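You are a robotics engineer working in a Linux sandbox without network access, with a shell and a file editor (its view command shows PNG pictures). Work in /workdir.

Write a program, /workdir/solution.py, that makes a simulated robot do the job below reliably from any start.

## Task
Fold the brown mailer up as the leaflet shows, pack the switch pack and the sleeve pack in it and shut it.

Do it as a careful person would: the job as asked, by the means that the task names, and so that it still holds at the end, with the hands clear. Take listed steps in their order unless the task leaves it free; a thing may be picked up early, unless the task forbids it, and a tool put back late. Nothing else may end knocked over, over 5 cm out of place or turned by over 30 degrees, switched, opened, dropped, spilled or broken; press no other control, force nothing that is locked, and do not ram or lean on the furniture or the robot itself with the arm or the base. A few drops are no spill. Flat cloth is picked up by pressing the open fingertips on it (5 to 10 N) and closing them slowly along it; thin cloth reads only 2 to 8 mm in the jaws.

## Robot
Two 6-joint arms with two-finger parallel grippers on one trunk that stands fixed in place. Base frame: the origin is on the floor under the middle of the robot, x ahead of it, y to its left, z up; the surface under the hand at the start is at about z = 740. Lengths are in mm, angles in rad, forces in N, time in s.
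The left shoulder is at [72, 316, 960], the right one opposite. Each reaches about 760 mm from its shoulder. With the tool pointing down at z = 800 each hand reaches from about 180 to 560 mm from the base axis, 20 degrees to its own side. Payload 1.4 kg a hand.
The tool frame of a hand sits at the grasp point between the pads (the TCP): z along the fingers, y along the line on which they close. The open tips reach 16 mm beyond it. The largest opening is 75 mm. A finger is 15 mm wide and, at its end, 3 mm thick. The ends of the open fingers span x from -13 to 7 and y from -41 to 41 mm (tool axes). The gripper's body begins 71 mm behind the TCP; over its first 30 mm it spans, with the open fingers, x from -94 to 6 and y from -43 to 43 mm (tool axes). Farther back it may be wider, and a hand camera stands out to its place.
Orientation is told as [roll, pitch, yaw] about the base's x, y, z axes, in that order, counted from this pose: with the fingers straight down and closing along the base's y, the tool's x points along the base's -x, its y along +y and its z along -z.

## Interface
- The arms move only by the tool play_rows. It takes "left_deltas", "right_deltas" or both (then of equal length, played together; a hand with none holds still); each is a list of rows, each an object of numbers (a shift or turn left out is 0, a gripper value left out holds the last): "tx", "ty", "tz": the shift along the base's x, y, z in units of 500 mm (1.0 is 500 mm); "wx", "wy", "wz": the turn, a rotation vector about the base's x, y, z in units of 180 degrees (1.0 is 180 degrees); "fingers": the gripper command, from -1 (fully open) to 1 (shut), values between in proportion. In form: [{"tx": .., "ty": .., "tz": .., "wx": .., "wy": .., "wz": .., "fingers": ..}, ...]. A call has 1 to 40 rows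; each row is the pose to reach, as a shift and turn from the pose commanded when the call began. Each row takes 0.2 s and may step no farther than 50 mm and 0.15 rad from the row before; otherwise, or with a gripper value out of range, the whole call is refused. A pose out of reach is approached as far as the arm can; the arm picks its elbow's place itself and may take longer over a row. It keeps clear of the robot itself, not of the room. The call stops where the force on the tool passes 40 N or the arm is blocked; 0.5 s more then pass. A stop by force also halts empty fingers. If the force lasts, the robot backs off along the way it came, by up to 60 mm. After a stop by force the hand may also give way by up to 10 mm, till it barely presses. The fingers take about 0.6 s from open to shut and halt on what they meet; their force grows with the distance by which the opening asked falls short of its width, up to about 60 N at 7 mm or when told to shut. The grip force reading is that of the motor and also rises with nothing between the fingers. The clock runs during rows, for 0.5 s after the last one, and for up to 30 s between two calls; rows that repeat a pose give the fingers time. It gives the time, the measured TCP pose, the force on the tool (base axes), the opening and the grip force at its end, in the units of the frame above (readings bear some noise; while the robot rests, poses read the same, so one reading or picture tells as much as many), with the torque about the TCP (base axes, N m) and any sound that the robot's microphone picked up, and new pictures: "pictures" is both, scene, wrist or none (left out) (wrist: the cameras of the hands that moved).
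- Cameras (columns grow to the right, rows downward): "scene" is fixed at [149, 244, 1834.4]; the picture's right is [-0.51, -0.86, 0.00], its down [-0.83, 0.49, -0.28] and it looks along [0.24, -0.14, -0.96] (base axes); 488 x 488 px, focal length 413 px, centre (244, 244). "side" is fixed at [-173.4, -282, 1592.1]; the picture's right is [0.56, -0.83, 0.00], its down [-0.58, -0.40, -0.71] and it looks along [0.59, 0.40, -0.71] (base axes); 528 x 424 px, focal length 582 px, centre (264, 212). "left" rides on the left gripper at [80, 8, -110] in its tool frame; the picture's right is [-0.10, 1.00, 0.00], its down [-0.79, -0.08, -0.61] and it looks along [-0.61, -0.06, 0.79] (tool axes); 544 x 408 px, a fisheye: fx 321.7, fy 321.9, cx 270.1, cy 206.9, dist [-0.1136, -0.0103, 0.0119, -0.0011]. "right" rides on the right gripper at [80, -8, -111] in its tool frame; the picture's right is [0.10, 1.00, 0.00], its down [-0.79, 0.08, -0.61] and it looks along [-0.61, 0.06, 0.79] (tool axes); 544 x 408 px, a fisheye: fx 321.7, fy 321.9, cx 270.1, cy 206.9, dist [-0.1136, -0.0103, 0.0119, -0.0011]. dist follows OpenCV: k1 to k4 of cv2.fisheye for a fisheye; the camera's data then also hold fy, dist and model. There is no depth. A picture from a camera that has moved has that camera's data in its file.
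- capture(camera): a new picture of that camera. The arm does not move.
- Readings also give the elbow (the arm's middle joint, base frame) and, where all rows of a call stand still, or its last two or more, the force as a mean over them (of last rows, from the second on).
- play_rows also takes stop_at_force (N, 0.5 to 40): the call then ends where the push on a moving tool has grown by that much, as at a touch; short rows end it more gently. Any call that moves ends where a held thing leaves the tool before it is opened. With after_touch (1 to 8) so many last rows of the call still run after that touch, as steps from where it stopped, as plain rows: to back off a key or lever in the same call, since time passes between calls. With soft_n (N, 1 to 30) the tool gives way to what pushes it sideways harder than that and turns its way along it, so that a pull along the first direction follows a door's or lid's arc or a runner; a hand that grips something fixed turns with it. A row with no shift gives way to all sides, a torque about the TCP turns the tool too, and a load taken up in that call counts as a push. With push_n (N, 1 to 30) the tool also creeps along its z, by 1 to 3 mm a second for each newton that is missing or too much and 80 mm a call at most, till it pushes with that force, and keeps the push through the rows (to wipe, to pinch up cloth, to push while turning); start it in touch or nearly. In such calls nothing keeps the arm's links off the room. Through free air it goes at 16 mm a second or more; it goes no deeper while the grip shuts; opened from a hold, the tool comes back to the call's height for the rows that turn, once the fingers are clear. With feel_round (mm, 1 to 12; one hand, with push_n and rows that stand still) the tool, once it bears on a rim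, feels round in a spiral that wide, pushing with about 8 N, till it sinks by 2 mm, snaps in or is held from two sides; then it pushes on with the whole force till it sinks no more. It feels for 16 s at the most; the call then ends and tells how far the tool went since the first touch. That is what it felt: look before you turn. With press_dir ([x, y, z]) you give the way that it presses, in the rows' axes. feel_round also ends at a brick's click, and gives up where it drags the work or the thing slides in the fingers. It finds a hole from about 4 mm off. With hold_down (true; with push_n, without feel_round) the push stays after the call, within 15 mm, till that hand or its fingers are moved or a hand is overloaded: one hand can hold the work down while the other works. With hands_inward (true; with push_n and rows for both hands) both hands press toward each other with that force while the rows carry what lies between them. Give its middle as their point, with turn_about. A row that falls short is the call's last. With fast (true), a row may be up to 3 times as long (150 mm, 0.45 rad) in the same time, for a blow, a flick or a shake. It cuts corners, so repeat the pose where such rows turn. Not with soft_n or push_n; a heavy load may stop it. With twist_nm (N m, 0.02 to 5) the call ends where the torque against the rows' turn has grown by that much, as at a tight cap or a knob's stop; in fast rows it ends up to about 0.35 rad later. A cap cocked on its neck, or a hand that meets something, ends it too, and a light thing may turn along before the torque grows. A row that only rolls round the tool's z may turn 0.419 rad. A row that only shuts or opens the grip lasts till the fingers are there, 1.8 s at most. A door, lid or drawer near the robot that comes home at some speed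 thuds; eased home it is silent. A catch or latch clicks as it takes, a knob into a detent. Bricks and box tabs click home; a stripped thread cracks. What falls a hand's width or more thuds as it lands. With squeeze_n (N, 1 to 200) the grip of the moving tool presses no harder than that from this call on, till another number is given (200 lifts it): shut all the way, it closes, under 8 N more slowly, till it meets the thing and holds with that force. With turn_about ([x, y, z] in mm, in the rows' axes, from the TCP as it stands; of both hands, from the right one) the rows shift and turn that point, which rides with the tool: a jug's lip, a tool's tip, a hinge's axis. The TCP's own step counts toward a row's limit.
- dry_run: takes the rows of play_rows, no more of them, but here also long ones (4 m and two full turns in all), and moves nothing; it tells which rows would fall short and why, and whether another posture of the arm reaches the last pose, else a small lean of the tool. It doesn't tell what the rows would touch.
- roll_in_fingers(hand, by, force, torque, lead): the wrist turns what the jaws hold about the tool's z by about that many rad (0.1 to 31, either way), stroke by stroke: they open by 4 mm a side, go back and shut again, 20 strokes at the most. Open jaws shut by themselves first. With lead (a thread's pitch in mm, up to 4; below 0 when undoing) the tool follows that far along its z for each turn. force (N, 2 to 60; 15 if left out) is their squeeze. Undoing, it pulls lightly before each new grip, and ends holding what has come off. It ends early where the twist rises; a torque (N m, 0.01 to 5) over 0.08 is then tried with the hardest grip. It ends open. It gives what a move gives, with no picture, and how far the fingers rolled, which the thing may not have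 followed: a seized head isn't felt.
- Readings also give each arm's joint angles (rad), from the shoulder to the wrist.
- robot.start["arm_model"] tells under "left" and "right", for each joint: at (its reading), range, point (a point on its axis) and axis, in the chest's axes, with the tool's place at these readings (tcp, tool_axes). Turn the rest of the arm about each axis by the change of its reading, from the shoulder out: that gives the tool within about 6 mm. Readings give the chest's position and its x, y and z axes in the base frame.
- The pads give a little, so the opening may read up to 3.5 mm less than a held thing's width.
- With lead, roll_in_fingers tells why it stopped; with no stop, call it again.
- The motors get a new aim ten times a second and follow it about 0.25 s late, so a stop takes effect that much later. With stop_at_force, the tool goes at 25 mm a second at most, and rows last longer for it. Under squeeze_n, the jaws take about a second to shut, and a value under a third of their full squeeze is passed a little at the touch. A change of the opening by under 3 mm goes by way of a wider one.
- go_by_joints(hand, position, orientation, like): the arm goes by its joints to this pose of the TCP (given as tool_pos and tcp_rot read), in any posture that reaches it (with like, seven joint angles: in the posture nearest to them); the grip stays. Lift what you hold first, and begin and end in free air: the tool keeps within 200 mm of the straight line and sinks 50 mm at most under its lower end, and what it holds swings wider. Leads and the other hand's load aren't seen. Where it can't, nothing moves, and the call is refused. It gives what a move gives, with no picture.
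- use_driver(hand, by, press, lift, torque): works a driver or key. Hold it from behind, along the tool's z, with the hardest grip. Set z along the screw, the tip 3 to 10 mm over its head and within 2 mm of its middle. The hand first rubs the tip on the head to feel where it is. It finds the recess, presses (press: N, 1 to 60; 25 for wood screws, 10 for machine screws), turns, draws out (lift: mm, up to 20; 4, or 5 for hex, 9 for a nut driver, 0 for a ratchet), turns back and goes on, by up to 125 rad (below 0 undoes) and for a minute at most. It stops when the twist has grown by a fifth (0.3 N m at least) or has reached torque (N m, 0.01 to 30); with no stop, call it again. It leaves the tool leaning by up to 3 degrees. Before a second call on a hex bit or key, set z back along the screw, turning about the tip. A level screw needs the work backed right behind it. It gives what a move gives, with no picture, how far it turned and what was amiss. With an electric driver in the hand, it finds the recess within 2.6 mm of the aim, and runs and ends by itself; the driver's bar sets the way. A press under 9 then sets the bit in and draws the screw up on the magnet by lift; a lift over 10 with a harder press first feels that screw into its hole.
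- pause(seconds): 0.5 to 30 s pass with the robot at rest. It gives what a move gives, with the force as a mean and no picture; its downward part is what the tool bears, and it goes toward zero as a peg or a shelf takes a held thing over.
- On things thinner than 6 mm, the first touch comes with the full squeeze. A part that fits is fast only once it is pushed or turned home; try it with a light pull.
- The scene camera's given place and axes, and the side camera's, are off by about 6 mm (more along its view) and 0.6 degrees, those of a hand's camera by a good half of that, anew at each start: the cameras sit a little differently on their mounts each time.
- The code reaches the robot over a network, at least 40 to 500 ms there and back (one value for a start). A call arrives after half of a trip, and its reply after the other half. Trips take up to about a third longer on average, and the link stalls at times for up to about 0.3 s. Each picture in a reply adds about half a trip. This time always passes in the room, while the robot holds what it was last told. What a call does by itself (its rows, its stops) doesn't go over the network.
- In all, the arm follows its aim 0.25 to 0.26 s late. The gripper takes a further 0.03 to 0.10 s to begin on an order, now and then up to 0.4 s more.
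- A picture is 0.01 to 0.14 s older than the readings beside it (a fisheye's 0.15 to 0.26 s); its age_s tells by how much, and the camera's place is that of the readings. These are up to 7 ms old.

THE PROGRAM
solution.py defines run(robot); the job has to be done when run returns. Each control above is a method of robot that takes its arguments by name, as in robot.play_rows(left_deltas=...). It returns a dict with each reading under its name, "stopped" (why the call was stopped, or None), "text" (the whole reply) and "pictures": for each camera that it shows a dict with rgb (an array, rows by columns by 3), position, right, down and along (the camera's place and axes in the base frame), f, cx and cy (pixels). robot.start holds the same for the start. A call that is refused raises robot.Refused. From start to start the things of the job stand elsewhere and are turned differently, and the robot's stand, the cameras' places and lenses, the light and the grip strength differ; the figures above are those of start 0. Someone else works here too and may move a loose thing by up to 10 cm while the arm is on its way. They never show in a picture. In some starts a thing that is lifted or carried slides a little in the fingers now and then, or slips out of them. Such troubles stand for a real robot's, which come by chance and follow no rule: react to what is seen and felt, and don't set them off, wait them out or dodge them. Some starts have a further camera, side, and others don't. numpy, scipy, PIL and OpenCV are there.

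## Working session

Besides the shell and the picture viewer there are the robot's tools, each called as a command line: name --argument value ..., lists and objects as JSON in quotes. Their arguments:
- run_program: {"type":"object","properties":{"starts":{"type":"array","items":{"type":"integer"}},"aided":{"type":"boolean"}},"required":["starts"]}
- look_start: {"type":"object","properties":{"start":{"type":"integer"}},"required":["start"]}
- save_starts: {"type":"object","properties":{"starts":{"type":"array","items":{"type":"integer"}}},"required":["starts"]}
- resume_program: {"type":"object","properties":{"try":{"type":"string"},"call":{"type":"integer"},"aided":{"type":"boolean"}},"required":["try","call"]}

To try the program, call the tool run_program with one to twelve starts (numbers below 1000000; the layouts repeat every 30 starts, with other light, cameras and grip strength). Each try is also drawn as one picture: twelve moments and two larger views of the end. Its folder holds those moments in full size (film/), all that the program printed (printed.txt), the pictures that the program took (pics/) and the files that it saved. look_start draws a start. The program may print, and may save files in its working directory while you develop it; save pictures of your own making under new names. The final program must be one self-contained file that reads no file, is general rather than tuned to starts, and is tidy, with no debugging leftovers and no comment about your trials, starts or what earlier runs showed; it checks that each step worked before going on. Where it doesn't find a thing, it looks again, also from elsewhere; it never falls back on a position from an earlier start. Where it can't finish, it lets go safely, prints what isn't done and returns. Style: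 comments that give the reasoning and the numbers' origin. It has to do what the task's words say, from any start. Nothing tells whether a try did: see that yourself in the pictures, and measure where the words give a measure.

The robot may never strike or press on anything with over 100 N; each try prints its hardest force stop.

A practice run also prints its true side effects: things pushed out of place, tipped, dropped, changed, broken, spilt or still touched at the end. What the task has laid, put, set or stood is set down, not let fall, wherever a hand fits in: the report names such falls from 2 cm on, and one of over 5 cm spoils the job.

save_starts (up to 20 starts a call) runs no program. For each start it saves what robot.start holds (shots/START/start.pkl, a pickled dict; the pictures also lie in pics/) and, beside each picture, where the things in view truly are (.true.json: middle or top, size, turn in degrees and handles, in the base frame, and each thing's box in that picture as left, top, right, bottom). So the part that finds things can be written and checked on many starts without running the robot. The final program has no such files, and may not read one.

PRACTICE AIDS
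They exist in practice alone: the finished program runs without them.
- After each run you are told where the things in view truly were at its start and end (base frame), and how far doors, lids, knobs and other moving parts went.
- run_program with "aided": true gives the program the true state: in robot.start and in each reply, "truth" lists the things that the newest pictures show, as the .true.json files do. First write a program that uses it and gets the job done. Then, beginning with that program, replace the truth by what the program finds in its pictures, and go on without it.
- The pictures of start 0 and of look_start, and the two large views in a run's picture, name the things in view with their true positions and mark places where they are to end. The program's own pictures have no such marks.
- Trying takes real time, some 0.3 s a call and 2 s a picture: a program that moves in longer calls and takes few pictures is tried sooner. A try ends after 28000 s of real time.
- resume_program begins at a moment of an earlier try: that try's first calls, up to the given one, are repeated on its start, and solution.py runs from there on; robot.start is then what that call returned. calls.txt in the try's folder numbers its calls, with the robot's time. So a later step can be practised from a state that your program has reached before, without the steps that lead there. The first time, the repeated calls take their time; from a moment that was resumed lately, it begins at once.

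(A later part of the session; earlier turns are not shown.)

```bash
cd /workdir; wc -l src/*.py; cat src/h_fold.py
```

```text
   136 src/a_kin.py
   115 src/b_model.py
   325 src/c_world.py
   123 src/c_x_things.py
   397 src/d_rig.py
   307 src/e_bench.py
    95 src/f_setup.py
   156 src/g_packs.py
   455 src/h_fold.py
  2109 total


class Folder(Packer):
    """The folds. A crease springs back to 0.6 of the most that it was bent, and gets that far only if it is held
    for some 15 s. So every right angle is made by bending to about 150 degrees and waiting."""
    CREEP = 20

    # Lifting flat card off the table

    def pry_way(self, arm, x, y, radius, duck=0):
        """No finger gets under flat card. So the inner face of one open finger presses on the flap's edge, towards
        its crease at (x, y), and lifts it by friction: under 4 N the edge slips off, at 6 N it snaps away.
        As it rises, the hand leans back by `duck` degrees, away from the lid's wing."""
        g = arm.sign
        inward, R = -g * Y, turn(g * X, -5) @ aim(-g * 90, 0, g * 90)

        def at(angle, more=0, push=4.2, lift=0.3):
            c, s, steep = np.cos(rad(angle)), np.sin(rad(angle)), rad(max(angle - 22, 0))
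            force = push * (inward * np.cos(steep) - Z * np.sin(steep)) + lift * (s * inward + c * Z)
            point = (x, g * y, 0) + (radius + more) * (s * Z - c * inward) - HALF * inward
            leaning = turn(Y, -np.interp(angle, (20, 56), (0, duck))) @ R
            return dict(to=self.put(point, leaning, low_corner(R, 50)), force=self.along(*force))
        return [at(20, 14, 0, 0), at(0, 5, 0, 0), at(0, 5, 0, -2.5), at(0, 0, 4, -2.5), dict(at(0, lift=-1.5), rows=3),
                *map(at, range(4, 77, 4)), at(68, 14, 0, 0)]

    def pry(self, arm, name, crease, least):
        """Pry till the flap stays up by at least this angle; each partial lift makes the next one easier."""
        w = self.world
        for _ in range(4):
            if w[name] >= least:
                return
            self.approach(arm, name, lambda: self.pry_way(arm, *crease)[0]["to"], 50, (0, 0, -12))
            self.see(2, cameras=(arm.hand,))
            self.unsure = (name,)
            self.move(arm, *self.pry_way(arm, *crease))
            arm.task = None
            self.see(2, cameras=(arm.hand,), **{name: (least, 15)})
        if w[name] < least:
            raise Trouble("the flap does not come up")

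    # Front and back wall

    def edge_grip(self, arm, F, u, v, slant, flip):
        """The jaws on the panel with the frame F at (u, v), coming in from the arm's side, `slant` degrees askew."""
        z = np.array([arm.sign * np.cos(rad(slant)), -np.sign(v) * np.sin(rad(slant)), 0])
        R = np.c_[np.cross(Z, z), Z, z]
        return F @ hand_at((-arm.sign * u, v, 0), R * [-1, -1, 1] if R[1, 0] * v * flip > 0 else R)

    def wall_way(self, arm, name):
        """A wall is stiffer than the blank is heavy, so it is twisted up by its ear while the hand presses down
        through it. To keep the wrist in its range the ear is bent along, and over the first 45 degrees the blank
        slides round. Gives the panels and the tool pose, each as a function of the wall's angle."""
        slant, flip, u, ear_angles, slide = {("back", "L"): (36, 1, 120, (56, 25, 0, -23), (5, 5, -20)),
                                             ("front", "R"): (40, -1, 112, (42, 35, 0, -22), (5, -15, -12)),
                                             ("front", "L"): (36, 1, 120, (10, 8, 0, -22), (0, 0, 0))}[name, arm.tag]
        w, ear, start, first = self.world, name[0] + "ear" + arm.tag, self.place(), self.world[name]
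        folds = {n: w[n] for n in NAMES[1:]}

        def panels(angle):
            x, y, heading = start + np.multiply(slide, max(0, min(angle, 45) - first) / 45)
            return frames(pose(turn(Z, heading - 90), (x, y, TABLE + HALF)),
                          {**folds, name: angle, ear: np.interp(angle, (0, 45, 90, 147), ear_angles)})
        return panels, lambda angle: self.edge_grip(arm, panels(angle)[ear], u, 94.5 if name == "back" else -94.5, slant, flip)

    def fold_wall(self, arm, name, wish, top):
        """Twist a wall to `top`. Bent to its limit and held there, it then stays anywhere from 72 to 88 degrees."""
        w, other, ear = self.world, self.other(arm), name[0] + "ear" + arm.tag
        crease, lying, full = (82 if name == "back" else -82, 90, 52.3), w[name] < 35, top > 140
        if not lying and not full:
            return
        panels, tool = self.wall_way(arm, name)
        angles = [a for a in (20, 45, 70, 100, 125) if w[name] < a < top] + [w[name], top]
        self.bring(np.add(wish, (0, 0, -20 * min(w[name] / 45, 1) * (name == "back"))),
                   poses_of(arm, [tool(w[name]) @ pose(None, -50 * Z), *map(tool, angles),
                                  *self.pry_way(arm, *crease)[:lying * 30:11]]) + poses_of(other, [self.flap_pose(other)]),
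                   [apply(F, OUTLINES[n]) for a in angles for n, F in panels(a).items()])
        self.hold_flap(other)
        if w[name] < 15:
            self.pry(arm, ear, crease, 30)
        else:
            self.see(2)
        first, (panels, tool) = w[name], self.wall_way(arm, name)
        self.approach(arm, "ear", lambda: tool(first), 44 if lying and name == "back" else 31)
        self.move(arm, tool(first), speed=50)
        self.pinch(arm)
        arm.way_out, self.unsure = (30, (0, 0, -45)), (name, ear)
        if lying:
            self.watch(other)
        last = 73 if full else 60
        try:
            self.move(arm, *[dict(to=tool(a), force=-min(9, 2 + a / 12) * Z) for a in np.linspace(first, top, 14)])
            if arm.opening < 0.6:
                raise Trouble("the ear slipped out of the jaws")
            if full:
                # The crease takes 0.8 N m, under which the wrist gives way by 5 degrees: ask for that much more.
                arm.trim[3:] = np.clip(arm.shortfall()[3:], -0.11, 0.11)
                self.move(arm, dict(force=-10 * Z, rows=2))
                self.wait(1.5 * self.CREEP)
                arm.trim[3:] = 0
            self.move(arm, *[dict(to=tool(a), force=-(a - last + 10) / 9 * Z) for a in np.linspace(top, last, 10)])
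        finally:
            M = panels(last)["floor"]
            w.expect(x=(M[0, 3], 10), y=(M[1, 3], 10), yaw=(deg(np.arctan2(M[1, 0], M[0, 0])), 6),
                     **{name: (75 if full else 54, 5), ear: (0 if full else 15, 10)})
        self.watch(arm)
        # The gripper's body bends the wing back a little on its way.
        self.see(**{"wingL": (-12, 8)} if name == "back" else {})
        if w[name] < (66 if full else 38):
            raise Trouble(f"the {name} wall stays at {w[name]:.0f} degrees")

    # Ears and wings

    def sweep_way(self, arm, name):
        """A shut fingertip pushes an ear or a wing round its crease. Gives the ways there and back."""
        g, w = arm.sign, self.world
        # Where it pushes, how far round, and the hand's yaw, lean and spin at first and at last.
        u, v, top, early, late = {"bear": (126, 82, 150, (-85, 50, 90), (-20, 48, 35)),
                                  "fear": (126, -82, 150, (-55, 32, 60), (-75, 30, 60)),
                                  "wing": (118, 162, 158, (-75, 65, 90), (-20, 65, 50))}[name[:4]]

        def at(angle, beyond=0, off=5, push=False):
            F, turned = w.panels(**{name: angle})[name], np.clip((angle - 20) / 80, 0, 1)
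            R = self.bench()[:3, :3] @ aim(*(early + turned * np.subtract(late, early)) * (g, 1, g))
            force = 0.8 + (name[:4] == "wing") * max(angle - 110, 0) / 25
            return dict(to=hand_at(apply(F, (-g * (u + beyond), v, -off)), R), force=push * force * F[:3, 2])
        first = w[name]
        return ([at(first, 46 * (first < 40), 26), at(first, 1, 26), *[at(a, push=True) for a in np.linspace(first, top, 12)],
                 dict(at(top, push=True), rows=2)], [at(120), at(95), at(70), at(60, 8, 20)])

    def sweep(self, arm, name, wait):
        there, back = self.sweep_way(arm, name)
        self.approach(arm, name, lambda: there[0]["to"], 0, (0, 0, 0))
        arm.way_out, self.unsure = (0, (0, 0, -50)), (name,)
        self.move(arm, *there, speed=70)
        self.wait(wait)
        self.move(arm, *back, speed=100)
        arm.task = None
        self.world.expect(**{name: (86, 6)})

    def fold_ears(self, arm):
        """An ear's lower edge would dig into the side flap if its wall stood upright, so the other hand holds
        the front wall at 75 degrees; the lid's weight does that for the back wall."""
        w, other, ears = self.world, self.other(arm), ("bear" + arm.tag, "fear" + arm.tag)
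        self.bring((412, 3, 0), [p for ear in ears for p in poses_of(arm, self.sweep_way(arm, ear)[0][::3])]
                   + poses_of(other, [self.front_pose(other)]))
        self.watch(arm)
        self.hold_front(other, 75)
        self.see(3, cameras=(arm.hand,))
        for ear in ears:
            if w[ear] < 60:
                self.sweep(arm, ear, 0.6 * self.CREEP)
        self.watch(arm)
        w.loosen(back=4)
        self.see(2, ears, (arm.hand,))
        if min(w[ear] for ear in ears) < 60:
            raise Trouble("an ear still stands out")

    # Side walls

    def ear_pose(self, arm, angle):
        w, ear = self.world, "bear" + arm.tag
        fold = w.panels(back=angle)[ear] @ inv(w.panels(back=90, **{ear: 90})[ear])
        return fold @ self.put((25, arm.sign * 90, 36), aim(0, 44))

    def right_back(self, arm):
        """Pull the back wall upright by its ear: the ear's corner would jam the side wall's fold below 85 degrees."""
        w = self.world
        self.approach(arm, "back ear", lambda: self.ear_pose(arm, w["back"]), 30, (0, 0, -45))
        self.move(arm, self.ear_pose(arm, w["back"]), speed=50)
        self.pinch(arm)
        self.move(arm, *[self.ear_pose(arm, a) for a in np.linspace(w["back"], 91, 4)],
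                  dict(force=self.along(-1.5, 0, -4), rows=3))
        self.watch(arm)
        self.see(2, cameras=(arm.hand,), back=(88, 4))

    def roll_stop(self, arm, y, height, opening, tilt=0, force=(0, 0)):
        """The inner finger's tip at this place across the box; the outer finger is `opening` farther out."""
        g = arm.sign
        return dict(to=self.put((-7, g * y, height), turn(X, -g * tilt) @ aim(0, 31), TIP - g * opening / 2 * Y),
                    open=opening, force=self.along(0, g * force[0], force[1]))

    def roll_way(self, arm):
        """The shut fingers slip under the pried flap and raise it. They open as they go, so that the outer finger
        keeps the outer wall upright while the inner one curls the inner wall over the ears and down."""
        at = functools.partial(self.roll_stop, arm)

        def raised(angle, tilt, opening=0, radius=100):
            c, s = np.cos(rad(angle)), np.sin(rad(angle))
            return at(93.2 + radius * c + 4 * s, HALF + radius * s, opening, tilt)

        def astride(angle):
            a, tilt = rad(angle - 3), min(104 - angle, 50)
            return at(93.2 + 53 * (np.cos(a) - np.cos(rad(tilt))), HALF + 53 * (np.sin(a) + np.sin(rad(tilt))), 53, tilt)
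        outer = self.world["outer" + arm.tag]
        if outer > 30:      # it has sprung open again and hovers over the ears: take it between the open fingers
            way = [astride(a) for a in np.linspace(max(outer - 12, 36), 90, 7)]
            return [dict(way[0], to=way[0]["to"] @ pose(None, -60 * Z)), *way, at(48, 55, 56), at(51, 45, 56),
                    at(56, 35, 54), at(62, 30, 48)]
        return [at(240, 22, 0, 50), at(228, 8, 0, 50), at(202, 8, 0, 50), raised(15, 50, 0, 105), raised(30, 45),
                *[raised(45 + 50 * s, 38 * (1 - s), 75 * s) for s in np.linspace(0, 1, 11)],
                at(66, 96, 75), at(52, 80, 75), at(49, 64, 75), at(51, 45, 69), at(56, 35, 58), at(62, 30, 48)]

    def latch(self, arm):
        """The tabs meet the floor 17 degrees short of upright and would wedge there, so the walls are pinched
        together low down. A light grip then lets the inner wall be stroked down into the slots."""
        at = functools.partial(self.roll_stop, arm)
        if arm.miss()[2] > 14:
            raise Trouble("the inner wall does not go down")
        self.move(arm, at(64, 20, 40, force=(1, -2)), at(65, 13, 36, force=(1, -2)), dict(at(65, 13, 36, force=(1, -2)), rows=4),
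                  at(74, 13, 22), at(80, 13, 15), at(89, 13, 0), dict(rows=4), speed=40)
        if not 6 < arm.opening < 12:
            raise Trouble(f"the side wall is {arm.opening} mm thick")
        self.move(arm, dict(open=0, rows=5), dict(force=-12 * Z, rows=4), squeeze_n=4)
        self.move(arm, dict(open=0, force=-8 * Z, rows=4), squeeze_n=200)
        # Stiff jaws don't ease off by themselves. Set a little apart and canted, they press as lightly, with the
        # inner finger's tip alone.
        for tilt in (-8.5, -10.5):
            if "click" not in self.heard:
                self.move(arm, dict(at(85, 13, 12, -2), rows=4), at(85, 20, 12, -2), dict(at(85, 20, 12, tilt), rows=4),
                          at(85, 20, 12, tilt, (0, -8)), dict(at(85, 9, 12, tilt, (0, -8)), speed=20),
                          dict(force=-12 * Z, rows=3), at(85, 10, 12, -2))

    def seat(self, arm):
        """Press on the side wall's top till its tabs have clicked and are right home."""
        for x, force in ((-15, 18), (-25, 22), (-5, 26)):
            top = self.press_pose((x, arm.sign * 89.5, 63), aim(0, 31), 0)
            self.approach(arm, "top", lambda: top, 0, top[2, :3] * 18)
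            self.move(arm, shifted(top, 7 * Z))
            self.settle(arm)
            self.move(arm, top, dict(force=-force * Z, rows=8), dict(force=-force * Z, rows=3), speed=30)
            self.release(arm)
            if "click" in self.heard:
                return
        raise Trouble("the tabs do not click home")

    def fold_side(self, arm):
        w, other, t = self.world, self.other(arm), arm.tag
        crease = -7, 157.6, 63, 22
        home = {part + t: (angle, 0.3) for part, angle in dict(fear=90, bear=90, outer=90, top=86, inner=94).items()}
        walled = other.tag in self.latched
        self.bring((405, 0, 0), poses_of(arm, self.pry_way(arm, *crease)[::11] + self.roll_way(arm)[1::3])
                   + (self.side_hold(other) if walled else poses_of(other, [self.front_pose(other)])),
                   by=other if walled else None)
        self.watch(arm)
        if 30 < w["outer" + t] < 80 and not walled:
            self.right_back(other)
        self.hold_side(other, 12) if walled else self.hold_front(other, 89)
        self.see(3, cameras=(arm.hand,))
        if w["outer" + t] <= 30:
            self.pry(arm, "top" + t, crease, 11 - max(w["outer" + t], 0))
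            if w["back"] < (84 if walled else 89):
                self.right_back(arm)
        if w["outer" + t] < 80:
            self.approach(arm, "side flap's edge", lambda: self.roll_way(arm)[0]["to"], self.roll_way(arm)[0]["open"], (0, 0, 0))
            self.heard, self.unsure, arm.way_out = "", ("outer" + t,), (30, (-18, 0, -72))
            self.move(arm, *self.roll_way(arm), speed=60)
            w.expect(**home)
            self.latch(arm)
            self.watch(arm)
            self.see(3, () if "click" in self.heard else self.unsure, ("scene", arm.hand))
        if w["outer" + t] < 80:
            raise Trouble("the side wall springs open")
        self.unsure = ("outer" + t,)
        self.seat(arm)
        w.expect(**home)
        self.latched += t

    # The lid's flaps

    def tuck_pose(self, arm, angle, lid):
        return self.edge_grip(arm, self.world.panels(tuck=angle, lid=lid)["tuck"], 56, 252, 40, -1)

    def fold_tuck(self, arm):
        """Twist the tuck flap over. The lid is bent back meanwhile, which spares the wrist a quarter of the turn."""
        w, other = self.world, self.other(arm)

        def way():
            return [dict(to=self.tuck_pose(arm, a, -a / 4.4), force=self.along(min(a / 15, 4), 0, -2))
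                    for a in np.linspace(w["tuck"], 115, 12)]

        def grip():
            return self.tuck_pose(arm, w["tuck"], w["lid"])
        if w["tuck"] > 45:
            return
        self.bring((395, 0, -12), poses_of(arm, [grip() @ pose(None, -45 * Z), *way()[::-2]]) + self.side_hold(other),
                   [self.card(lid=-15)], by=other)
        self.watch(arm)
        self.hold_side(other, 12)
        self.see(3)
        self.approach(arm, "tuck flap", grip, 34, (0, 0, -48))
        self.move(arm, grip(), speed=50)
        self.pinch(arm)
        self.unsure = ("tuck",)
        self.move(arm, *way())
        self.wait(self.CREEP)
        self.move(arm, *[self.tuck_pose(arm, *angles) for angles in ((95, -15), (80, -8), (62, -3))], speed=60)
        w.expect(tuck=(60, 7), lid=(-3, 4))
        self.watch(arm)
        self.see(2, ("tuck",))
        if w["tuck"] <= 45:
            raise Trouble(f"the tuck flap stays at {w['tuck']:.0f} degrees")

    def fold_wing(self, arm):
        """A wing has to stay at 87 degrees or so, else it lands on the side wall."""
        w, other, name = self.world, self.other(arm), "wing" + arm.tag
        self.bring((408, 0, 0), poses_of(arm, self.sweep_way(arm, name)[0][::3]) + self.side_hold(other), by=other)
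        self.watch(arm)
        self.hold_side(other)
        self.see(3)
        for _ in range(2):
            self.sweep(arm, name, self.CREEP)
            self.watch(arm)
            self.see(2, (name,))
            if w[name] > 84:
                return
        if w[name] < 78:
            raise Trouble(f"the wing stays at {w[name]:.0f} degrees")

    # The lid

    def ridge_stop(self, arm, angle, force=0.0):
        """A shut finger laid across the ridge between the lid and the tuck flap, its tip 22 mm beyond it."""
        g, tilt = arm.sign, np.interp(angle, (0, 22), (38, 58))
        ridge = apply(inv(self.bench()) @ self.world.panels(lid=angle, back=91)["lid"], (-g * 4, 227, -2))
        point = ridge + turn(Y, -max(tilt, angle)) @ (-22 * Z) + turn(Y, -tilt) @ (4 * X)
        R = turn(Y, -tilt) @ aim(-g * 90, 18)
        return dict(to=self.put(point, R, TIP + 4 * X), force=self.along(-force / 5 * (angle < 40), 0, -force))

    def crease_lid(self, arm):
        """Bend the lid over from its ridge; the push is straight down, so the box needs no holding.
        It goes as far as the tuck flap lets it before that lands on the front wall."""
        w = self.world

        def way():
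            first = w["lid"] + w["back"] - 91
            return [self.ridge_stop(arm, first)] + [self.ridge_stop(arm, a, min(5, 1 + a / 5))
                                                    for a in (5, 15, 25, 35, 45, 55, 65, 73, 80) if a > first]
        if w["lid"] > 40:
            return
        self.bring((408, 0, 0), poses_of(arm, way()) + self.closing_poses(arm), by=self.other(arm))
        self.watch(self.other(arm), arm)
        self.see(3)
        self.approach(arm, "lid", lambda: way()[0]["to"], 0, way()[0]["to"][:3, :3].T @ self.along(12, 0, 14))
        self.unsure = ("lid",)
        self.move(arm, *way(), speed=40)
        self.wait(self.CREEP)
        self.move(arm, *[self.ridge_stop(arm, *stop) for stop in ((72, 3), (62, 1), (50, 0), (40, 0))], speed=60)
        w.expect(lid=(49, 8), back=(91, 1))
        w.loosen(tuck=6)
        self.watch(arm)
        self.see(6, ("lid",))
        if w["lid"] <= 40:
            raise Trouble(f"the lid stays at {w['lid']:.0f} degrees")

    def wedge_stop(self, arm, lid, tuck, on, opening=None, tilt=None, force=(0, 0)):
        """The open hand astride the ridge, one finger at the lid and one at the tuck flap. The finger `on` that
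        panel touches it; with no opening and tilt given, both touch."""
        g, F = arm.sign, self.world.panels(lid=lid, tuck=tuck)
        points = {name: apply(inv(self.bench()) @ F[name], (-g * 8, v, -2)) for name, v in (("lid", 189), ("tuck", 263.5))}
        span = points["lid"] - points["tuck"]
        opening = min(np.linalg.norm(span), 75) if opening is None else opening
        R = turn(Y, -(deg(np.arctan2(span[2], span[0])) if tilt is None else tilt)) @ aim(-g * 90, 36)
        side = np.sign(R[0, 1]) * (1 if on == "lid" else -1)
        return dict(to=self.put(points[on], R, TIP + (4, side * opening / 2, 0)), open=opening,
                    force=self.along(force[0], 0, force[1]))

    def closing_way(self, arm):
        """One finger bends the tuck flap under till it lies on the wings. The jaws then keep it there and take the
        lid down till the flap's edge is behind the front wall. Last, the other finger presses the lid home."""
        lid, tuck, at = self.world["lid"], self.world["tuck"], functools.partial(self.wedge_stop, arm)
        lid = max(lid, 45)
        return ([at(lid, tuck - 25, "tuck", 60, 45)]
                + [at(lid - (a - tuck) / 15, a, "tuck", 60, 45, ((a - tuck) / 35, 0)) for a in np.linspace(tuck, 118, 7)],
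                [at(lid - 2, 116, "tuck", 56, force=(1.5, 0)), dict(at(lid - 1, 114, "tuck", force=(1, 0)), rows=4),
                 at(60, 114, "tuck", force=(0.5, -1)), at(69, 114, "tuck", force=(0.5, -2))],
                [at(70, 100, "lid", 52, 18, (0, -2)), at(76, 100, "lid", 56, 8, (0, -3))],
                [at(84, 100, "lid", 56, -6, (0, -7)), at(92, 100, "lid", 56, -10, (0, -12))])

    def backstop_pose(self, arm, gap=0, height=0):
        """An open hand set on the table so that one finger stands just behind the back wall, past its middle."""
        return self.press_pose((110 + gap, -arm.sign * 45, height), aim(-arm.sign * 90, 42), 56)

    def closing_poses(self, arm):
        other = self.other(arm)
        return (poses_of(arm, [part[k] for part in self.closing_way(arm) for k in (0, -1)])
                + poses_of(other, [self.backstop_pose(other, 20, 20)]))

    def tuck_in(self, arm):
        other = self.other(arm)
        self.watch(arm, opening=60)
        self.approach(other, "backstop", lambda: self.backstop_pose(other, 20, 20), 56, (0, 0, 0))
        other.way_out = 56, other.goal[:3, :3].T @ self.along(15, other.sign * 40, 25)
        self.move(other, self.backstop_pose(other, 7, 7), speed=50)
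        self.settle(other)
        self.move(other, self.backstop_pose(other, 0, 5), self.backstop_pose(other), dict(force=-7 * Z), speed=30)
        *ways, press = self.closing_way(arm)
        self.approach(arm, "lid", lambda: ways[0][0]["to"], 60, (0, 0, 0))
        arm.way_out = 60, press[-1]["to"][2, :3] * 70
        self.settle(arm, within=2)
        for stops in ways:
            self.move(arm, *stops, speed=40)
        self.world.expect(lid=(82, 5), tuck=(97, 5))
        self.rest(other)

    def shut_lid(self, arm):
        w, self.unsure = self.world, ("lid", "tuck")
        if w["lid"] < 72 or w["tuck"] < 75:
            self.tuck_in(arm)
        else:
            self.approach(arm, "lid", lambda: self.closing_way(arm)[-1][0]["to"], 56, (-24, 0, -32))
        self.move(arm, *self.closing_way(arm)[-1], speed=40)
        self.wait(self.CREEP)
        w.expect(lid=(90, 4), tuck=(89, 3))
        self.watch(arm, self.other(arm), level=True)
        self.see(6, self.unsure)
        if w["lid"] + w["back"] < 177 or w["tuck"] < 80:
            raise Trouble(f"the lid stays at {w['lid']:.0f} degrees and its flap at {w['tuck']:.0f}")

    def steps(self):
        """The job in the leaflet's order. A wall's wished place is where the wrist has most room for its twist.
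        The right wrist can lift the front wall off the table but not bend it fully, so the left one takes over."""
        L, R = self.left, self.right
        return [("find the things", self.survey),
                *[(f"measure the {arm.hand} arm", self.calibrate, arm) for arm in (L, R)],
                *[(f"lay the {name} aside", self.lay_aside, name) for name in PACKS],
                ("fold the back wall", self.fold_wall, L, "back", (400, 30, 35), 152),
                ("lift the front wall", self.fold_wall, R, "front", (430, 15, 18), 105),
                ("fold the front wall", self.fold_wall, L, "front", (428, 4, 7), 151),
                *[(f"fold the {arm.hand} ears", self.fold_ears, arm) for arm in (L, R)],
                *[(f"fold the {arm.hand} side wall", self.fold_side, arm) for arm in (R, L)],
                ("pack the switch pack", self.pack, "switch pack", 3),
                ("pack the sleeve pack", self.pack, "sleeve pack", 21),
                ("fold the tuck flap", self.fold_tuck, L),
                *[(f"fold the {arm.hand} wing", self.fold_wing, arm) for arm in (L, R)],
                ("crease the lid", self.crease_lid, L),
                ("shut the lid", self.shut_lid, L)]

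    def work(self):
        steps = self.steps()
        try:
            while steps:
                self.attempt(*steps[0])
                steps.pop(0)
            print("The mailer is folded, packed and shut.")
        except Trouble:
            print("Not done:", "; ".join(step[0] for step in steps))
        for action, arm in itertools.product((self.release, self.rest), self.arms.values()):
            try:
                action(arm)
            except (Trouble, self.robot.Refused) as trouble:
                print(f"clear the {arm.hand} hand: {trouble}")


def run(robot):
    Folder(robot).work()
```

```bash
cd /workdir; cat src/b_model.py src/c_world.py
```

```text
HALF = 1.5


def _mirror(points):
    return [(-u, v) for u, v in reversed(points)]


def _flip(points):
    return [(u, -v) for u, v in reversed(points)]


def _panels():
    ear = [(90, 59.7), (138, 59.7), (142.3, 64), (142.3, 100), (117.5, 114), (90, 115.8)]
    wing = [(82, 121), (93, 123), (105, 130), (117, 142.3), (134, 166), (134, 202), (82, 221)]
    inner = [(220.5, 20), (223, 21), (223, 39), (220.5, 40), (220.5, 51), (161.1, 53.5)]
    tuck = [(77.5, 227), (77.5, 262), (74.8, 272), (67.5, 279.3), (57.5, 282)]
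    front = [(4, -107.4), (9, -111), (11, -117.4), (90, -117.4), (90, -56.5)]

    def box(u0, u1, v0, v1):
        return [(u0, v0), (u1, v0), (u1, v1), (u0, v1)]
    out = {"floor": (None, (0, 0), X, box(-93.2, 93.2, -56.5, 56.5)),
           "front": ("floor", (0, -56.5), -X, front + _mirror(front)),
           "back": ("floor", (0, 56.5), X, box(-90, 90, 56.5, 117.4)),
           "lid": ("back", (0, 117.4), X, box(-82, 82, 117.4, 227)),
           "tuck": ("lid", (0, 227), X, tuck + _mirror(tuck))}
    for s, tag in ((1, "R"), (-1, "L")):
        for name, parent, u, outline in (
                ("fear", "front", 90, _flip(ear)), ("bear", "back", 90, ear), ("wing", "lid", 82, wing),
                ("outer", "floor", 93.2, box(93.2, 154.2, -58, 58)),
                ("top", "outer" + tag, 154.2, box(154.2, 161.1, -53.5, 53.5)),
                ("inner", "top" + tag, 161.1, _flip(inner) + inner)):
            out[name + tag] = (parent, (s * u, 0), -s * Y, outline if s > 0 else _mirror(outline))
    return out


PANELS = _panels()
NAMES = list(PANELS)
OUTLINES = {name: np.concatenate([np.linspace((*a, 0), (*b, 0), 5)[1:] for a, b in zip(p[3], np.roll(p[3], -1, 0))])
            for name, p in PANELS.items()}
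SLOTS = [[(s * 87 + a, t * 30 + b) for a, b in ((-2.2, -12), (-2.2, 12), (2.2, 12), (2.2, -12))]
         for s in (1, -1) for t in (1, -1)]


# What a side flap's three creases spring back to, from a fold that was barely begun to a latched one.
SIDE_SHAPES = [(0, 8, 0), (12, 14, 0), (25, 25, 0), (40, 30, 0), (48, 50, 10), (50, 50, 40), (51, 42, 66), (51, 56, 66),
               (90, 81, 99)]


def _labels():
    im = np.full((1200, 1200), 255, np.uint8)
    for i, outline in [(i, p[3]) for i, p in enumerate(PANELS.values())] + [(255, s) for s in SLOTS]:
        cv2.fillPoly(im, [np.round((np.array(outline) + 300) * 2).astype(np.int32)], i)
    return im


LABELS = _labels()


def panel_at(uv):
    k = np.clip(np.nan_to_num(uv + 300) * 2 + 0.5, 0, 1199).astype(int)
    return LABELS[k[..., 1], k[..., 0]]


def _rim():
    rows = []
    for i, outline in [(i, p[3]) for i, p in enumerate(PANELS.values())] + [(0, s) for s in SLOTS]:
        pts = np.array(outline, float)
        for a, b in zip(pts, np.roll(pts, -1, 0)):
            n, t = int(round(np.linalg.norm(b - a) / 5)), unit(b - a)
            for k in range(n):
                p = a + (b - a) * (k + 0.5) / n
                other = panel_at(p + 1.0 * np.array([t[1], -t[0]]))
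                if other == 255 or other > i and PANELS[NAMES[other]][0] == NAMES[i]:
                    rows.append((i, other, *p, 0, *t, 0))
    rows = np.array(rows)
    return rows[:, 0].astype(int), rows[:, 1].astype(int), rows[:, 2:5], rows[:, 5:8]


RIM_PANEL, RIM_NEXT, RIM_AT, RIM_ALONG = _rim()


def _skin():
    grid = np.stack(np.meshgrid(np.arange(-224, 224, 7.0), np.arange(-118, 284, 7.0), [0.0]), -1).reshape(-1, 3)
    return {name: np.r_[grid[panel_at(grid[:, :2]) == i], RIM_AT[RIM_PANEL == i]] for i, name in enumerate(NAMES)}


SKIN = _skin()


def frames(M, angles):
    out = {}
    for name, (parent, at, axis, _) in PANELS.items():
        if parent is None:
            out[name] = M
        else:
            R, p = from_rotvec(axis * rad(angles.get(name, 0.0))), np.array([*at, 0.0])
            out[name] = out[parent] @ pose(R, p - R @ p)
    return out


def hand_solids(opening):
    def slab(z, x0, x1, y0, y1):
        return [(x, y, z) for x in (x0, x1) for y in (y0, y1)]
    cuts = ((16, -5, 2.5), (-15, -26, 5.5), (-38, -45, 14), (-55, -70, 21), (-66, -94, 21), (-75, -94, 21))
    out = []
    for s in (1, -1):
        rings = [slab(z, x, 6, s * opening / 2, s * (opening / 2 + t)) for z, x, t in cuts]
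        out += [a + b for a, b in zip(rings, rings[1:])]
    out += [slab(-68, -94, 6, -43, 43) + slab(-101, -94, 6, -43, 43),
            slab(-101, -74, -14, -30, 30) + slab(-200, -74, -14, -30, 30),
            slab(-112, -14, 80, -12, 12) + slab(-126, -14, 80, -12, 12),
            slab(-100, 74, 108, -21, 21) + slab(-138, 74, 108, -21, 21)]
    return np.array(out, float)


def mesh(xs, ys, z):
    return np.stack(np.meshgrid(xs, ys, [float(z)], indexing="ij"), -1)[:, :, 0]


class View:
    """One picture with its lens and its place as the robot gives it."""

    def __init__(self, name, pic):
        self.name = name
        self.rgb = np.ascontiguousarray(pic["rgb"]).astype(np.uint8)
        u, _, vt = np.linalg.svd(np.array([pic["right"], pic["down"], pic["along"]], float).T)
        self.T = self.given = pose(u @ vt, pic["position"])    # T gets the corrected place
        self.f = np.array([pic["f"], pic.get("fy", pic["f"])], float)
        self.c = np.array([pic["cx"], pic["cy"]], float)
        self.dist = np.array(pic["dist"], float) if pic.get("model") == "fisheye" else None
        self.soft = cv2.GaussianBlur(self.rgb.astype(np.float32), (0, 0), 0.7)
        self.hidden = np.ones(self.rgb.shape[:2], np.uint8)
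        self.hidden[3:-3, 3:-3] = 0
        if self.dist is not None:
            rows, cols = np.indices(self.hidden.shape)
            self.hidden[np.hypot(cols - self.c[0], rows - self.c[1]) > 0.885 * self.f[0]] = 1
        self.joints = self.strain = None

    def project(self, T, points):
        P = (np.asarray(points, float) - T[:3, 3]) @ T[:3, :3]
        if self.dist is None:
            return P[..., :2] / np.maximum(P[..., 2:], 1.0) * self.f + self.c
        r = np.maximum(np.hypot(P[..., 0], P[..., 1]), 1e-9)
        t = np.arctan2(r, P[..., 2])
        return P[..., :2] * (t * np.polyval([*self.dist[::-1], 1], t * t) / r)[..., None] * self.f + self.c

    def sample(self, pixels):
        g = pixels.astype(np.float32)
        return (cv2.remap(self.soft, g[..., 0], g[..., 1], cv2.INTER_LINEAR),
                cv2.remap(self.hidden, g[..., 0], g[..., 1], cv2.INTER_NEAREST, borderValue=1) == 0)

    def plan(self, xs, ys, z):
        """The level plane at height z as a picture with rows along x, and where it is in sight."""
        return self.sample(self.project(self.T, mesh(xs, ys, z)))

    def covered(self, *outlines):
        mask = np.zeros_like(self.hidden)
        for outline in outlines:
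            cv2.fillPoly(mask, [(8 * self.project(self.T, outline)).astype(np.int32)], 1, shift=3)
        return mask > 0

    def hide(self, T, solids, margin):
        mask = np.zeros_like(self.hidden)
        for solid in solids:
            ahead = solid[(solid - T[:3, 3]) @ T[:3, 2] > 5]
            if len(ahead) > 2:
                cv2.fillConvexPoly(mask, cv2.convexHull(self.project(T, ahead).astype(np.int32)), 1)
        self.hidden |= cv2.dilate(mask, np.ones((2 * margin + 1,) * 2, np.uint8))


def finger_tips(view, mount, opening):
    """The pixels of the two open fingertips in their own hand's picture, or None."""
    tips = []
    along, across = np.arange(-45, 30, 0.25), np.arange(-30, 30, 0.25)
    for s in (1, -1):
        p = np.array([5, s * (opening / 2 + 1), 16.0])
        a, b = view.project(mount, [p, p - 10 * Z])
        d = unit(a - b)
        n = np.array([-d[1], d[0]])
        im = view.sample(a + along[:, None, None] * d + across[None, :, None] * n)[0].mean(2)
        level = (np.percentile(im[:60], 20) + np.median(im[120:])) / 2
        for _ in range(2):
            blobs = ndimage.label(im < level)[0]
            root = blobs[20][blobs[20] > 0]
            if not len(root):
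                return None
            finger = blobs == np.bincount(root).argmax()
            end = np.flatnonzero(finger.any(1)).max()
            if not 50 < end < 280 or finger[end - 16].sum() > 50:
                return None
            middle = np.nonzero(finger[end - 16:])[1].mean()
            level = (im[end - 30, int(middle)] + im[end + 14, int(middle)]) / 2
        tips.append(a + along[end] * d + (across[0] + middle * 0.25) * n)
    return np.array(tips)


def first_hits(F, eye, points):
    """For the rays from eye through points: where (1 is at the point) they meet each panel, else infinity."""
    R, o = F[:, :3, :3], F[:, :3, 3]
    e = np.einsum("pi,pij->pj", eye - o, R)
    d = (points - eye) @ R
    t = -e[:, 2:] / np.where(abs(d[..., 2]) < 1e-6, 1e-6, d[..., 2])
    inside = panel_at(e[:, None, :2] + t[..., None] * d[..., :2]) == np.arange(len(F))[:, None]
    return np.where(inside & (t > 0), t, np.inf)


class World:
    """All that is estimated from pictures, as one Gaussian."""
    ARM = np.r_[1.0, 1.2, 1.2, 2.2, 2.2, 2.8, [0.9] * 3, [5.0] * 3, 0.07, 0.4, [0.3] * 3, [0.25] * 3]
    FIXED = np.r_[6.0, 6.0, 12.0, [0.6] * 3]
    AT = {"left": slice(0, 20), "right": slice(20, 40), "scene": slice(40, 46), "side": slice(46, 52)}
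    BOX = ["x", "y", "z", "roll", "pitch", "yaw"] + NAMES[1:]
    INDEX = {name: 52 + i for i, name in enumerate(BOX)}

    def __init__(self):
        spread = np.r_[self.ARM, self.ARM, self.FIXED, self.FIXED, 15, 15, 0.1, 0.03, 0.03, 4, [0.1] * 16]
        self.x, self.P = np.zeros(len(spread)), np.diag(spread ** 2)
        self["z"] = TABLE + HALF
        self.mount = {}

    def __getitem__(self, name):
        return self.x[self.INDEX[name]]

    def __setitem__(self, name, value):
        self.x[self.INDEX[name]] = value

    def spread(self, name):
        return np.sqrt(self.P[self.INDEX[name], self.INDEX[name]])

    def saved(self):
        return self.x.copy(), self.P.copy()

    def restore(self, saved):
        self.x, self.P = saved[0].copy(), saved[1].copy()

    def expect(self, **beliefs):
        """Forget what was known of these values: name=(value, spread)."""
        for name, (value, spread) in beliefs.items():
            i = self.INDEX[name]
            self.P[i] = self.P[:, i] = 0
            self.x[i], self.P[i, i] = value, spread ** 2

    def loosen(self, mm=0.0, **spreads):
        for name, spread in {"x": mm, "y": mm, "yaw": mm / 2, **spreads}.items():
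            self.P[self.INDEX[name], self.INDEX[name]] += spread ** 2

    def floor(self):
        b = self.x[52:58]
        return pose(turn(Z, b[5]) @ from_rotvec(rad([b[3], b[4], 0])), b[:3])

    def ground(self):
        """The mailer's axes, level, with the origin on the table under the middle of its floor."""
        return pose(turn(Z, self["yaw"]), (self["x"], self["y"], TABLE))

    def panels(self, **angles):
        return frames(self.floor(), {**dict(zip(NAMES[1:], self.x[58:])), **angles})

    def _base(self, hand, a):
        foot, R = np.array([60, 300 * SIGN[hand], 920.0]), from_rotvec(rad(a[6:9]))
        return pose(R, foot - R @ foot + a[9:12])

    @staticmethod
    def _joint_error(hand, a, q, strain):
        torque = weight_torques(hand, chain(hand, q)) + STIFF * strain
        return rad(a[:6] - (0.12 + a[12]) * np.clip(torque / (STIFF * DRAG), -1, 1)
                   - (1 + a[13]) * torque * (0.04, 0.04, 0.04, 0.1, 0.1, 0.1))

    def tool(self, hand, q, strain, a=None):
        """Where the TCP truly is when the joints read q and trail their command by strain."""
        a = self.x[self.AT[hand]] if a is None else a
        return self._base(hand, a) @ chain(hand, q + self._joint_error(hand, a, q, strain))[-1]

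    def true_joints(self, hand, T):
        return joints_for(hand, inv(self._base(hand, self.x[self.AT[hand]])) @ T)

    def reading_for(self, hand, q, strain):
        return q - self._joint_error(hand, self.x[self.AT[hand]], q, strain)

    def camera(self, view, a=None):
        a = self.x[self.AT[view.name]] if a is None else a
        if view.name not in HANDS:
            return view.given @ pose(from_rotvec(rad(a[3:])), a[:3])
        R = from_rotvec(rad(a[14:17]))
        return (self.tool(view.name, view.joints, view.strain, a) @ pose(R, TIP - R @ TIP + a[17:20])
                @ self.mount[view.name])

    def _camera_slopes(self, view):
        """Shift and turn (own axes) of the camera for each unit of its parameters and of this picture's jitter."""
        a, back = self.x[self.AT[view.name]], inv(self.camera(view))
        moved = [back @ self.camera(view, a + 0.01 * e) for e in np.eye(len(a))]
        slopes = np.array([[*D[:3, 3], D[2, 1], D[0, 2], D[1, 0]] for D in moved]).T * 100
        if view.name not in HANDS:
            return slopes, np.diag([0.05] * 3 + [2e-4] * 3)
        loose = 1 + 0.5 * abs(view.strain * STIFF).max()
        return slopes, np.diag([0.35] * 3 + [rad(0.09)] * 3) * loose

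    def rim_in(self, view):
        """The rim points that this view shows: indices, places, pixels, outward normals in the picture,
        pixels along those for each mm, and which of them have no card behind them."""
        panel, beyond, T = RIM_PANEL, RIM_NEXT, view.T
        F = np.array(list(self.panels().values()))
        R, eye = F[panel, :3, :3], T[:3, 3]
        p = np.einsum("nij,nj->ni", R, RIM_AT) + F[panel, :3, 3]
        t, face = np.einsum("nij,nj->ni", R, RIM_ALONG), R[:, :, 2]
        k = np.cross(t, p - eye)
        far, across = np.linalg.norm(p - eye, axis=1), np.linalg.norm(k, axis=1)
        k *= (np.sign((k * np.cross(t, face)).sum(1)) / np.maximum(across, 1e-6))[:, None]
        crease = beyond != 255
        # The outline is drawn by the card's near or far face, or by the round back of a crease.
        p = p + HALF * np.where(crease[:, None], k, np.sign((k * face).sum(1))[:, None] * face)
        pixel = far / view.f[0]
        hits = first_hits(F, eye, p + k * (2.5 * pixel)[:, None]).min(0)
        covered = first_hits(F, eye, p - k * (2.0 * pixel)[:, None])
        covered[panel, np.arange(len(p))] = np.inf
        covered[beyond[crease], np.flatnonzero(crease)] = np.inf
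        open_ = np.isinf(hits)
        keep = (across > 0.25 * far) & (open_ | ((hits - 1) * far > 6) & ((covered.min(0) - 1) * far > -4))
        uv = view.project(T, p)
        keep &= view.sample(uv[None])[1][0] & ((p - eye) @ T[:3, 2] > 20)
        p, uv = p[keep], uv[keep]
        grad = np.stack([view.project(T, p + 0.01 * e) - uv for e in np.eye(3)], 2) * 100
        along = np.einsum("nij,nj->ni", grad, t[keep])
        normal = np.c_[along[:, 1], -along[:, 0]] / np.linalg.norm(along, axis=1)[:, None]
        normal *= np.sign(np.einsum("ni,nij,nj->n", normal, grad, k[keep]))[:, None]
        return np.flatnonzero(keep), p, uv, normal, np.einsum("ni,nij->nj", normal, grad), open_[keep]

    def shadow(self, view, names, **angles):
        """The pixels that these panels cover."""
        F = self.panels(**angles)
        return view.covered(*(apply(F[name], OUTLINES[name]) for name in names))

    def scan(self, views, names, angles):
        """For each row of angles of these creases: the area (mm2) of brown that the panels beyond the first
        crease account for, less the area that they should cover and that isn't brown."""
        moving, scores = [n for n in NAMES if _carries(names[0], n)], np.zeros(len(angles))
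        for view in views:
            red = np.log((view.soft[..., 0] + 8) / (view.soft[..., 1] + 8))
            rest, seen = self.shadow(view, set(NAMES) - set(moving)), view.hidden == 0
            if (rest & seen).sum() > 100:
                # Card is redder than grey by about 0.3, so half way is 0.15.
                card = np.clip((red - np.median(red[rest & seen]) + 0.15) / 0.07, -1, 1) * (seen & ~rest)
                # Wood in the room is as brown, so brown counts only in front of the table.
                card[(card > 0) & ~view.covered(self.ground()[:3, 3] + ROUND_ABOUT)] = 0
                middle = apply(self.panels()[names[-1]], OUTLINES[names[-1]].mean(0))
                pixel = np.linalg.norm(middle - view.T[:3, 3]) / view.f[0]
                scores += [card[self.shadow(view, moving, **dict(zip(names, a)))].sum() * pixel ** 2 for a in angles]
        return scores

    def _box_slopes(self, panel, p, g):
        F = self.panels()
        M = F["floor"]
        moment = np.cross(p - M[:3, 3], g) * rad(1)
        J = np.zeros((len(p), 22))
        J[:, :3], J[:, 3:6] = g, moment @ np.c_[M[:3, :2], Z]
        for j, name in enumerate(NAMES[1:]):
            _, at, axis, _ = PANELS[name]
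            on = CARRIES[j + 1, panel]
            J[on, 6 + j] = np.cross(p[on] - apply(F[name], (*at, 0)), g[on]) @ (F[name][:3, :3] @ axis) * rad(1)
        return J

    def fit(self, views, rounds=7, inner=False):
        """Pull the model's rim onto the edges in these pictures; gives the share of the rim that lies on one."""
        n, x0 = len(self.x), self.x.copy()
        size = n + 6 * len(views)
        C = np.eye(size)
        C[:n, :n] = self.P
        prior, d = np.linalg.inv(C), np.zeros(size)
        slopes = [self._camera_slopes(v) for v in views]
        wide = C
        for turn_ in range(rounds):
            Js, offsets, widths, found, panels = [], [], [], [], []
            for j, (view, (slope, jitter)) in enumerate(zip(views, slopes)):
                own = slice(n + 6 * j, n + 6 * j + 6)
                e = jitter @ d[own]
                T = view.T = self.camera(view) @ pose(from_rotvec(e[3:]), e[:3])
                i, p, uv, normal, g, open_ = self.rim_in(view)
                if not inner:
                    i, p, uv, normal, g, open_ = (a[open_] for a in (i, p, uv, normal, g, open_))
                if not len(i):
                    continue
                Jc = -np.c_[g @ T[:3, :3], np.cross(p - T[:3, 3], g) @ T[:3, :3]]
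                J = np.zeros((len(i), size))
                J[:, self.AT[view.name]], J[:, own] = Jc @ slope, Jc @ jitter
                J[:, 52:n] = self._box_slopes(RIM_PANEL[i], p, g)
                width = np.clip(2.5 * np.sqrt(((J @ wide) * J).sum(1)), 3, 45)
                offset, ok = find_edges(view, uv, normal, width, open_)
                Js.append(J), offsets.append(offset), widths.append(width), found.append(ok * np.where(open_, 1, .3))
                panels.append(RIM_PANEL[i])
                view.marks = uv, normal, offset, ok, open_
            if not Js:
                self.x = x0
                return 0.0
            J, r, width, ok, panel = map(np.concatenate, (Js, offsets, widths, found, panels))
            step = np.zeros(size)
            for k in range(5):
                scale = np.maximum(0.8, width / (2 + 2 * k))
                w = ok / (1 + ((r - J @ step) / scale) ** 2) ** (1 + (k > 1)) / (1.5 * scale) ** 2
                H = prior + J.T @ (J * w[:, None])
                step = np.linalg.solve(H, J.T @ (w * r) - prior @ d)
            d += step
            self.x = x0 + d[:n]
            C = np.linalg.inv(H)
            wide = 0.35 * wide + 0.65 * C
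        self.P = (C[:n, :n] + C[:n, :n].T) / 2
        good = (ok > 0) & (abs(r - J @ step) < 1.5)
        self.support = {name: (int(good[panel == i].sum()), int((panel == i).sum())) for i, name in enumerate(NAMES)}
        return good.mean()


def _carries(upper, name):
    return name is not None and (name == upper or _carries(upper, PANELS[name][0]))


ROUND_ABOUT = np.array([turn(Z, a) @ (250, 0, 0) + (110, 0, 0) for a in range(0, 360, 15)])
CARRIES = np.array([[_carries(a, b) for b in NAMES] for a in NAMES])


FAINT = 0.05    # an edge's least contrast over two pixels, as a share of the brightness: above the cameras' grain


def edge_strength(view, uv, normal, steps, open_):
    colour, seen = view.sample(uv[:, None] + steps[None, :, None] * normal[:, None])
    brown, light = colour[..., 0] - colour[..., 1], colour.mean(2)
    level = light.mean(1, keepdims=True) + 20
    return np.where(open_[:, None], brown[:, :-2] - brown[:, 2:], abs(light[:, :-2] - light[:, 2:])) / level * seen[:, 1:-1]


def find_edges(view, uv, normal, width, open_):
    """How far along each normal the nearest good edge lies (pixels), and whether there is one."""
    reach = int(np.ceil(width.max())) + 2
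    steps = np.arange(-reach, reach + 1.0)
    strength, steps = edge_strength(view, uv, normal, steps, open_), steps[1:-1]
    near = np.clip(1 - 0.5 * (steps / width[:, None]) ** 2, 0, 1) * (abs(steps) <= width[:, None])
    peak = (strength[:, 1:-1] >= strength[:, :-2]) & (strength[:, 1:-1] >= strength[:, 2:])
    score = (strength * near)[:, 1:-1] * peak
    j, rows = score.argmax(1) + 1, np.arange(len(uv))
    a, b, c = strength[rows, j - 1], strength[rows, j], strength[rows, j + 1]
    return steps[j] + np.clip(0.5 * (a - c) / np.minimum(a - 2 * b + c, -1e-6), -1, 1), score.max(1) > FAINT
```

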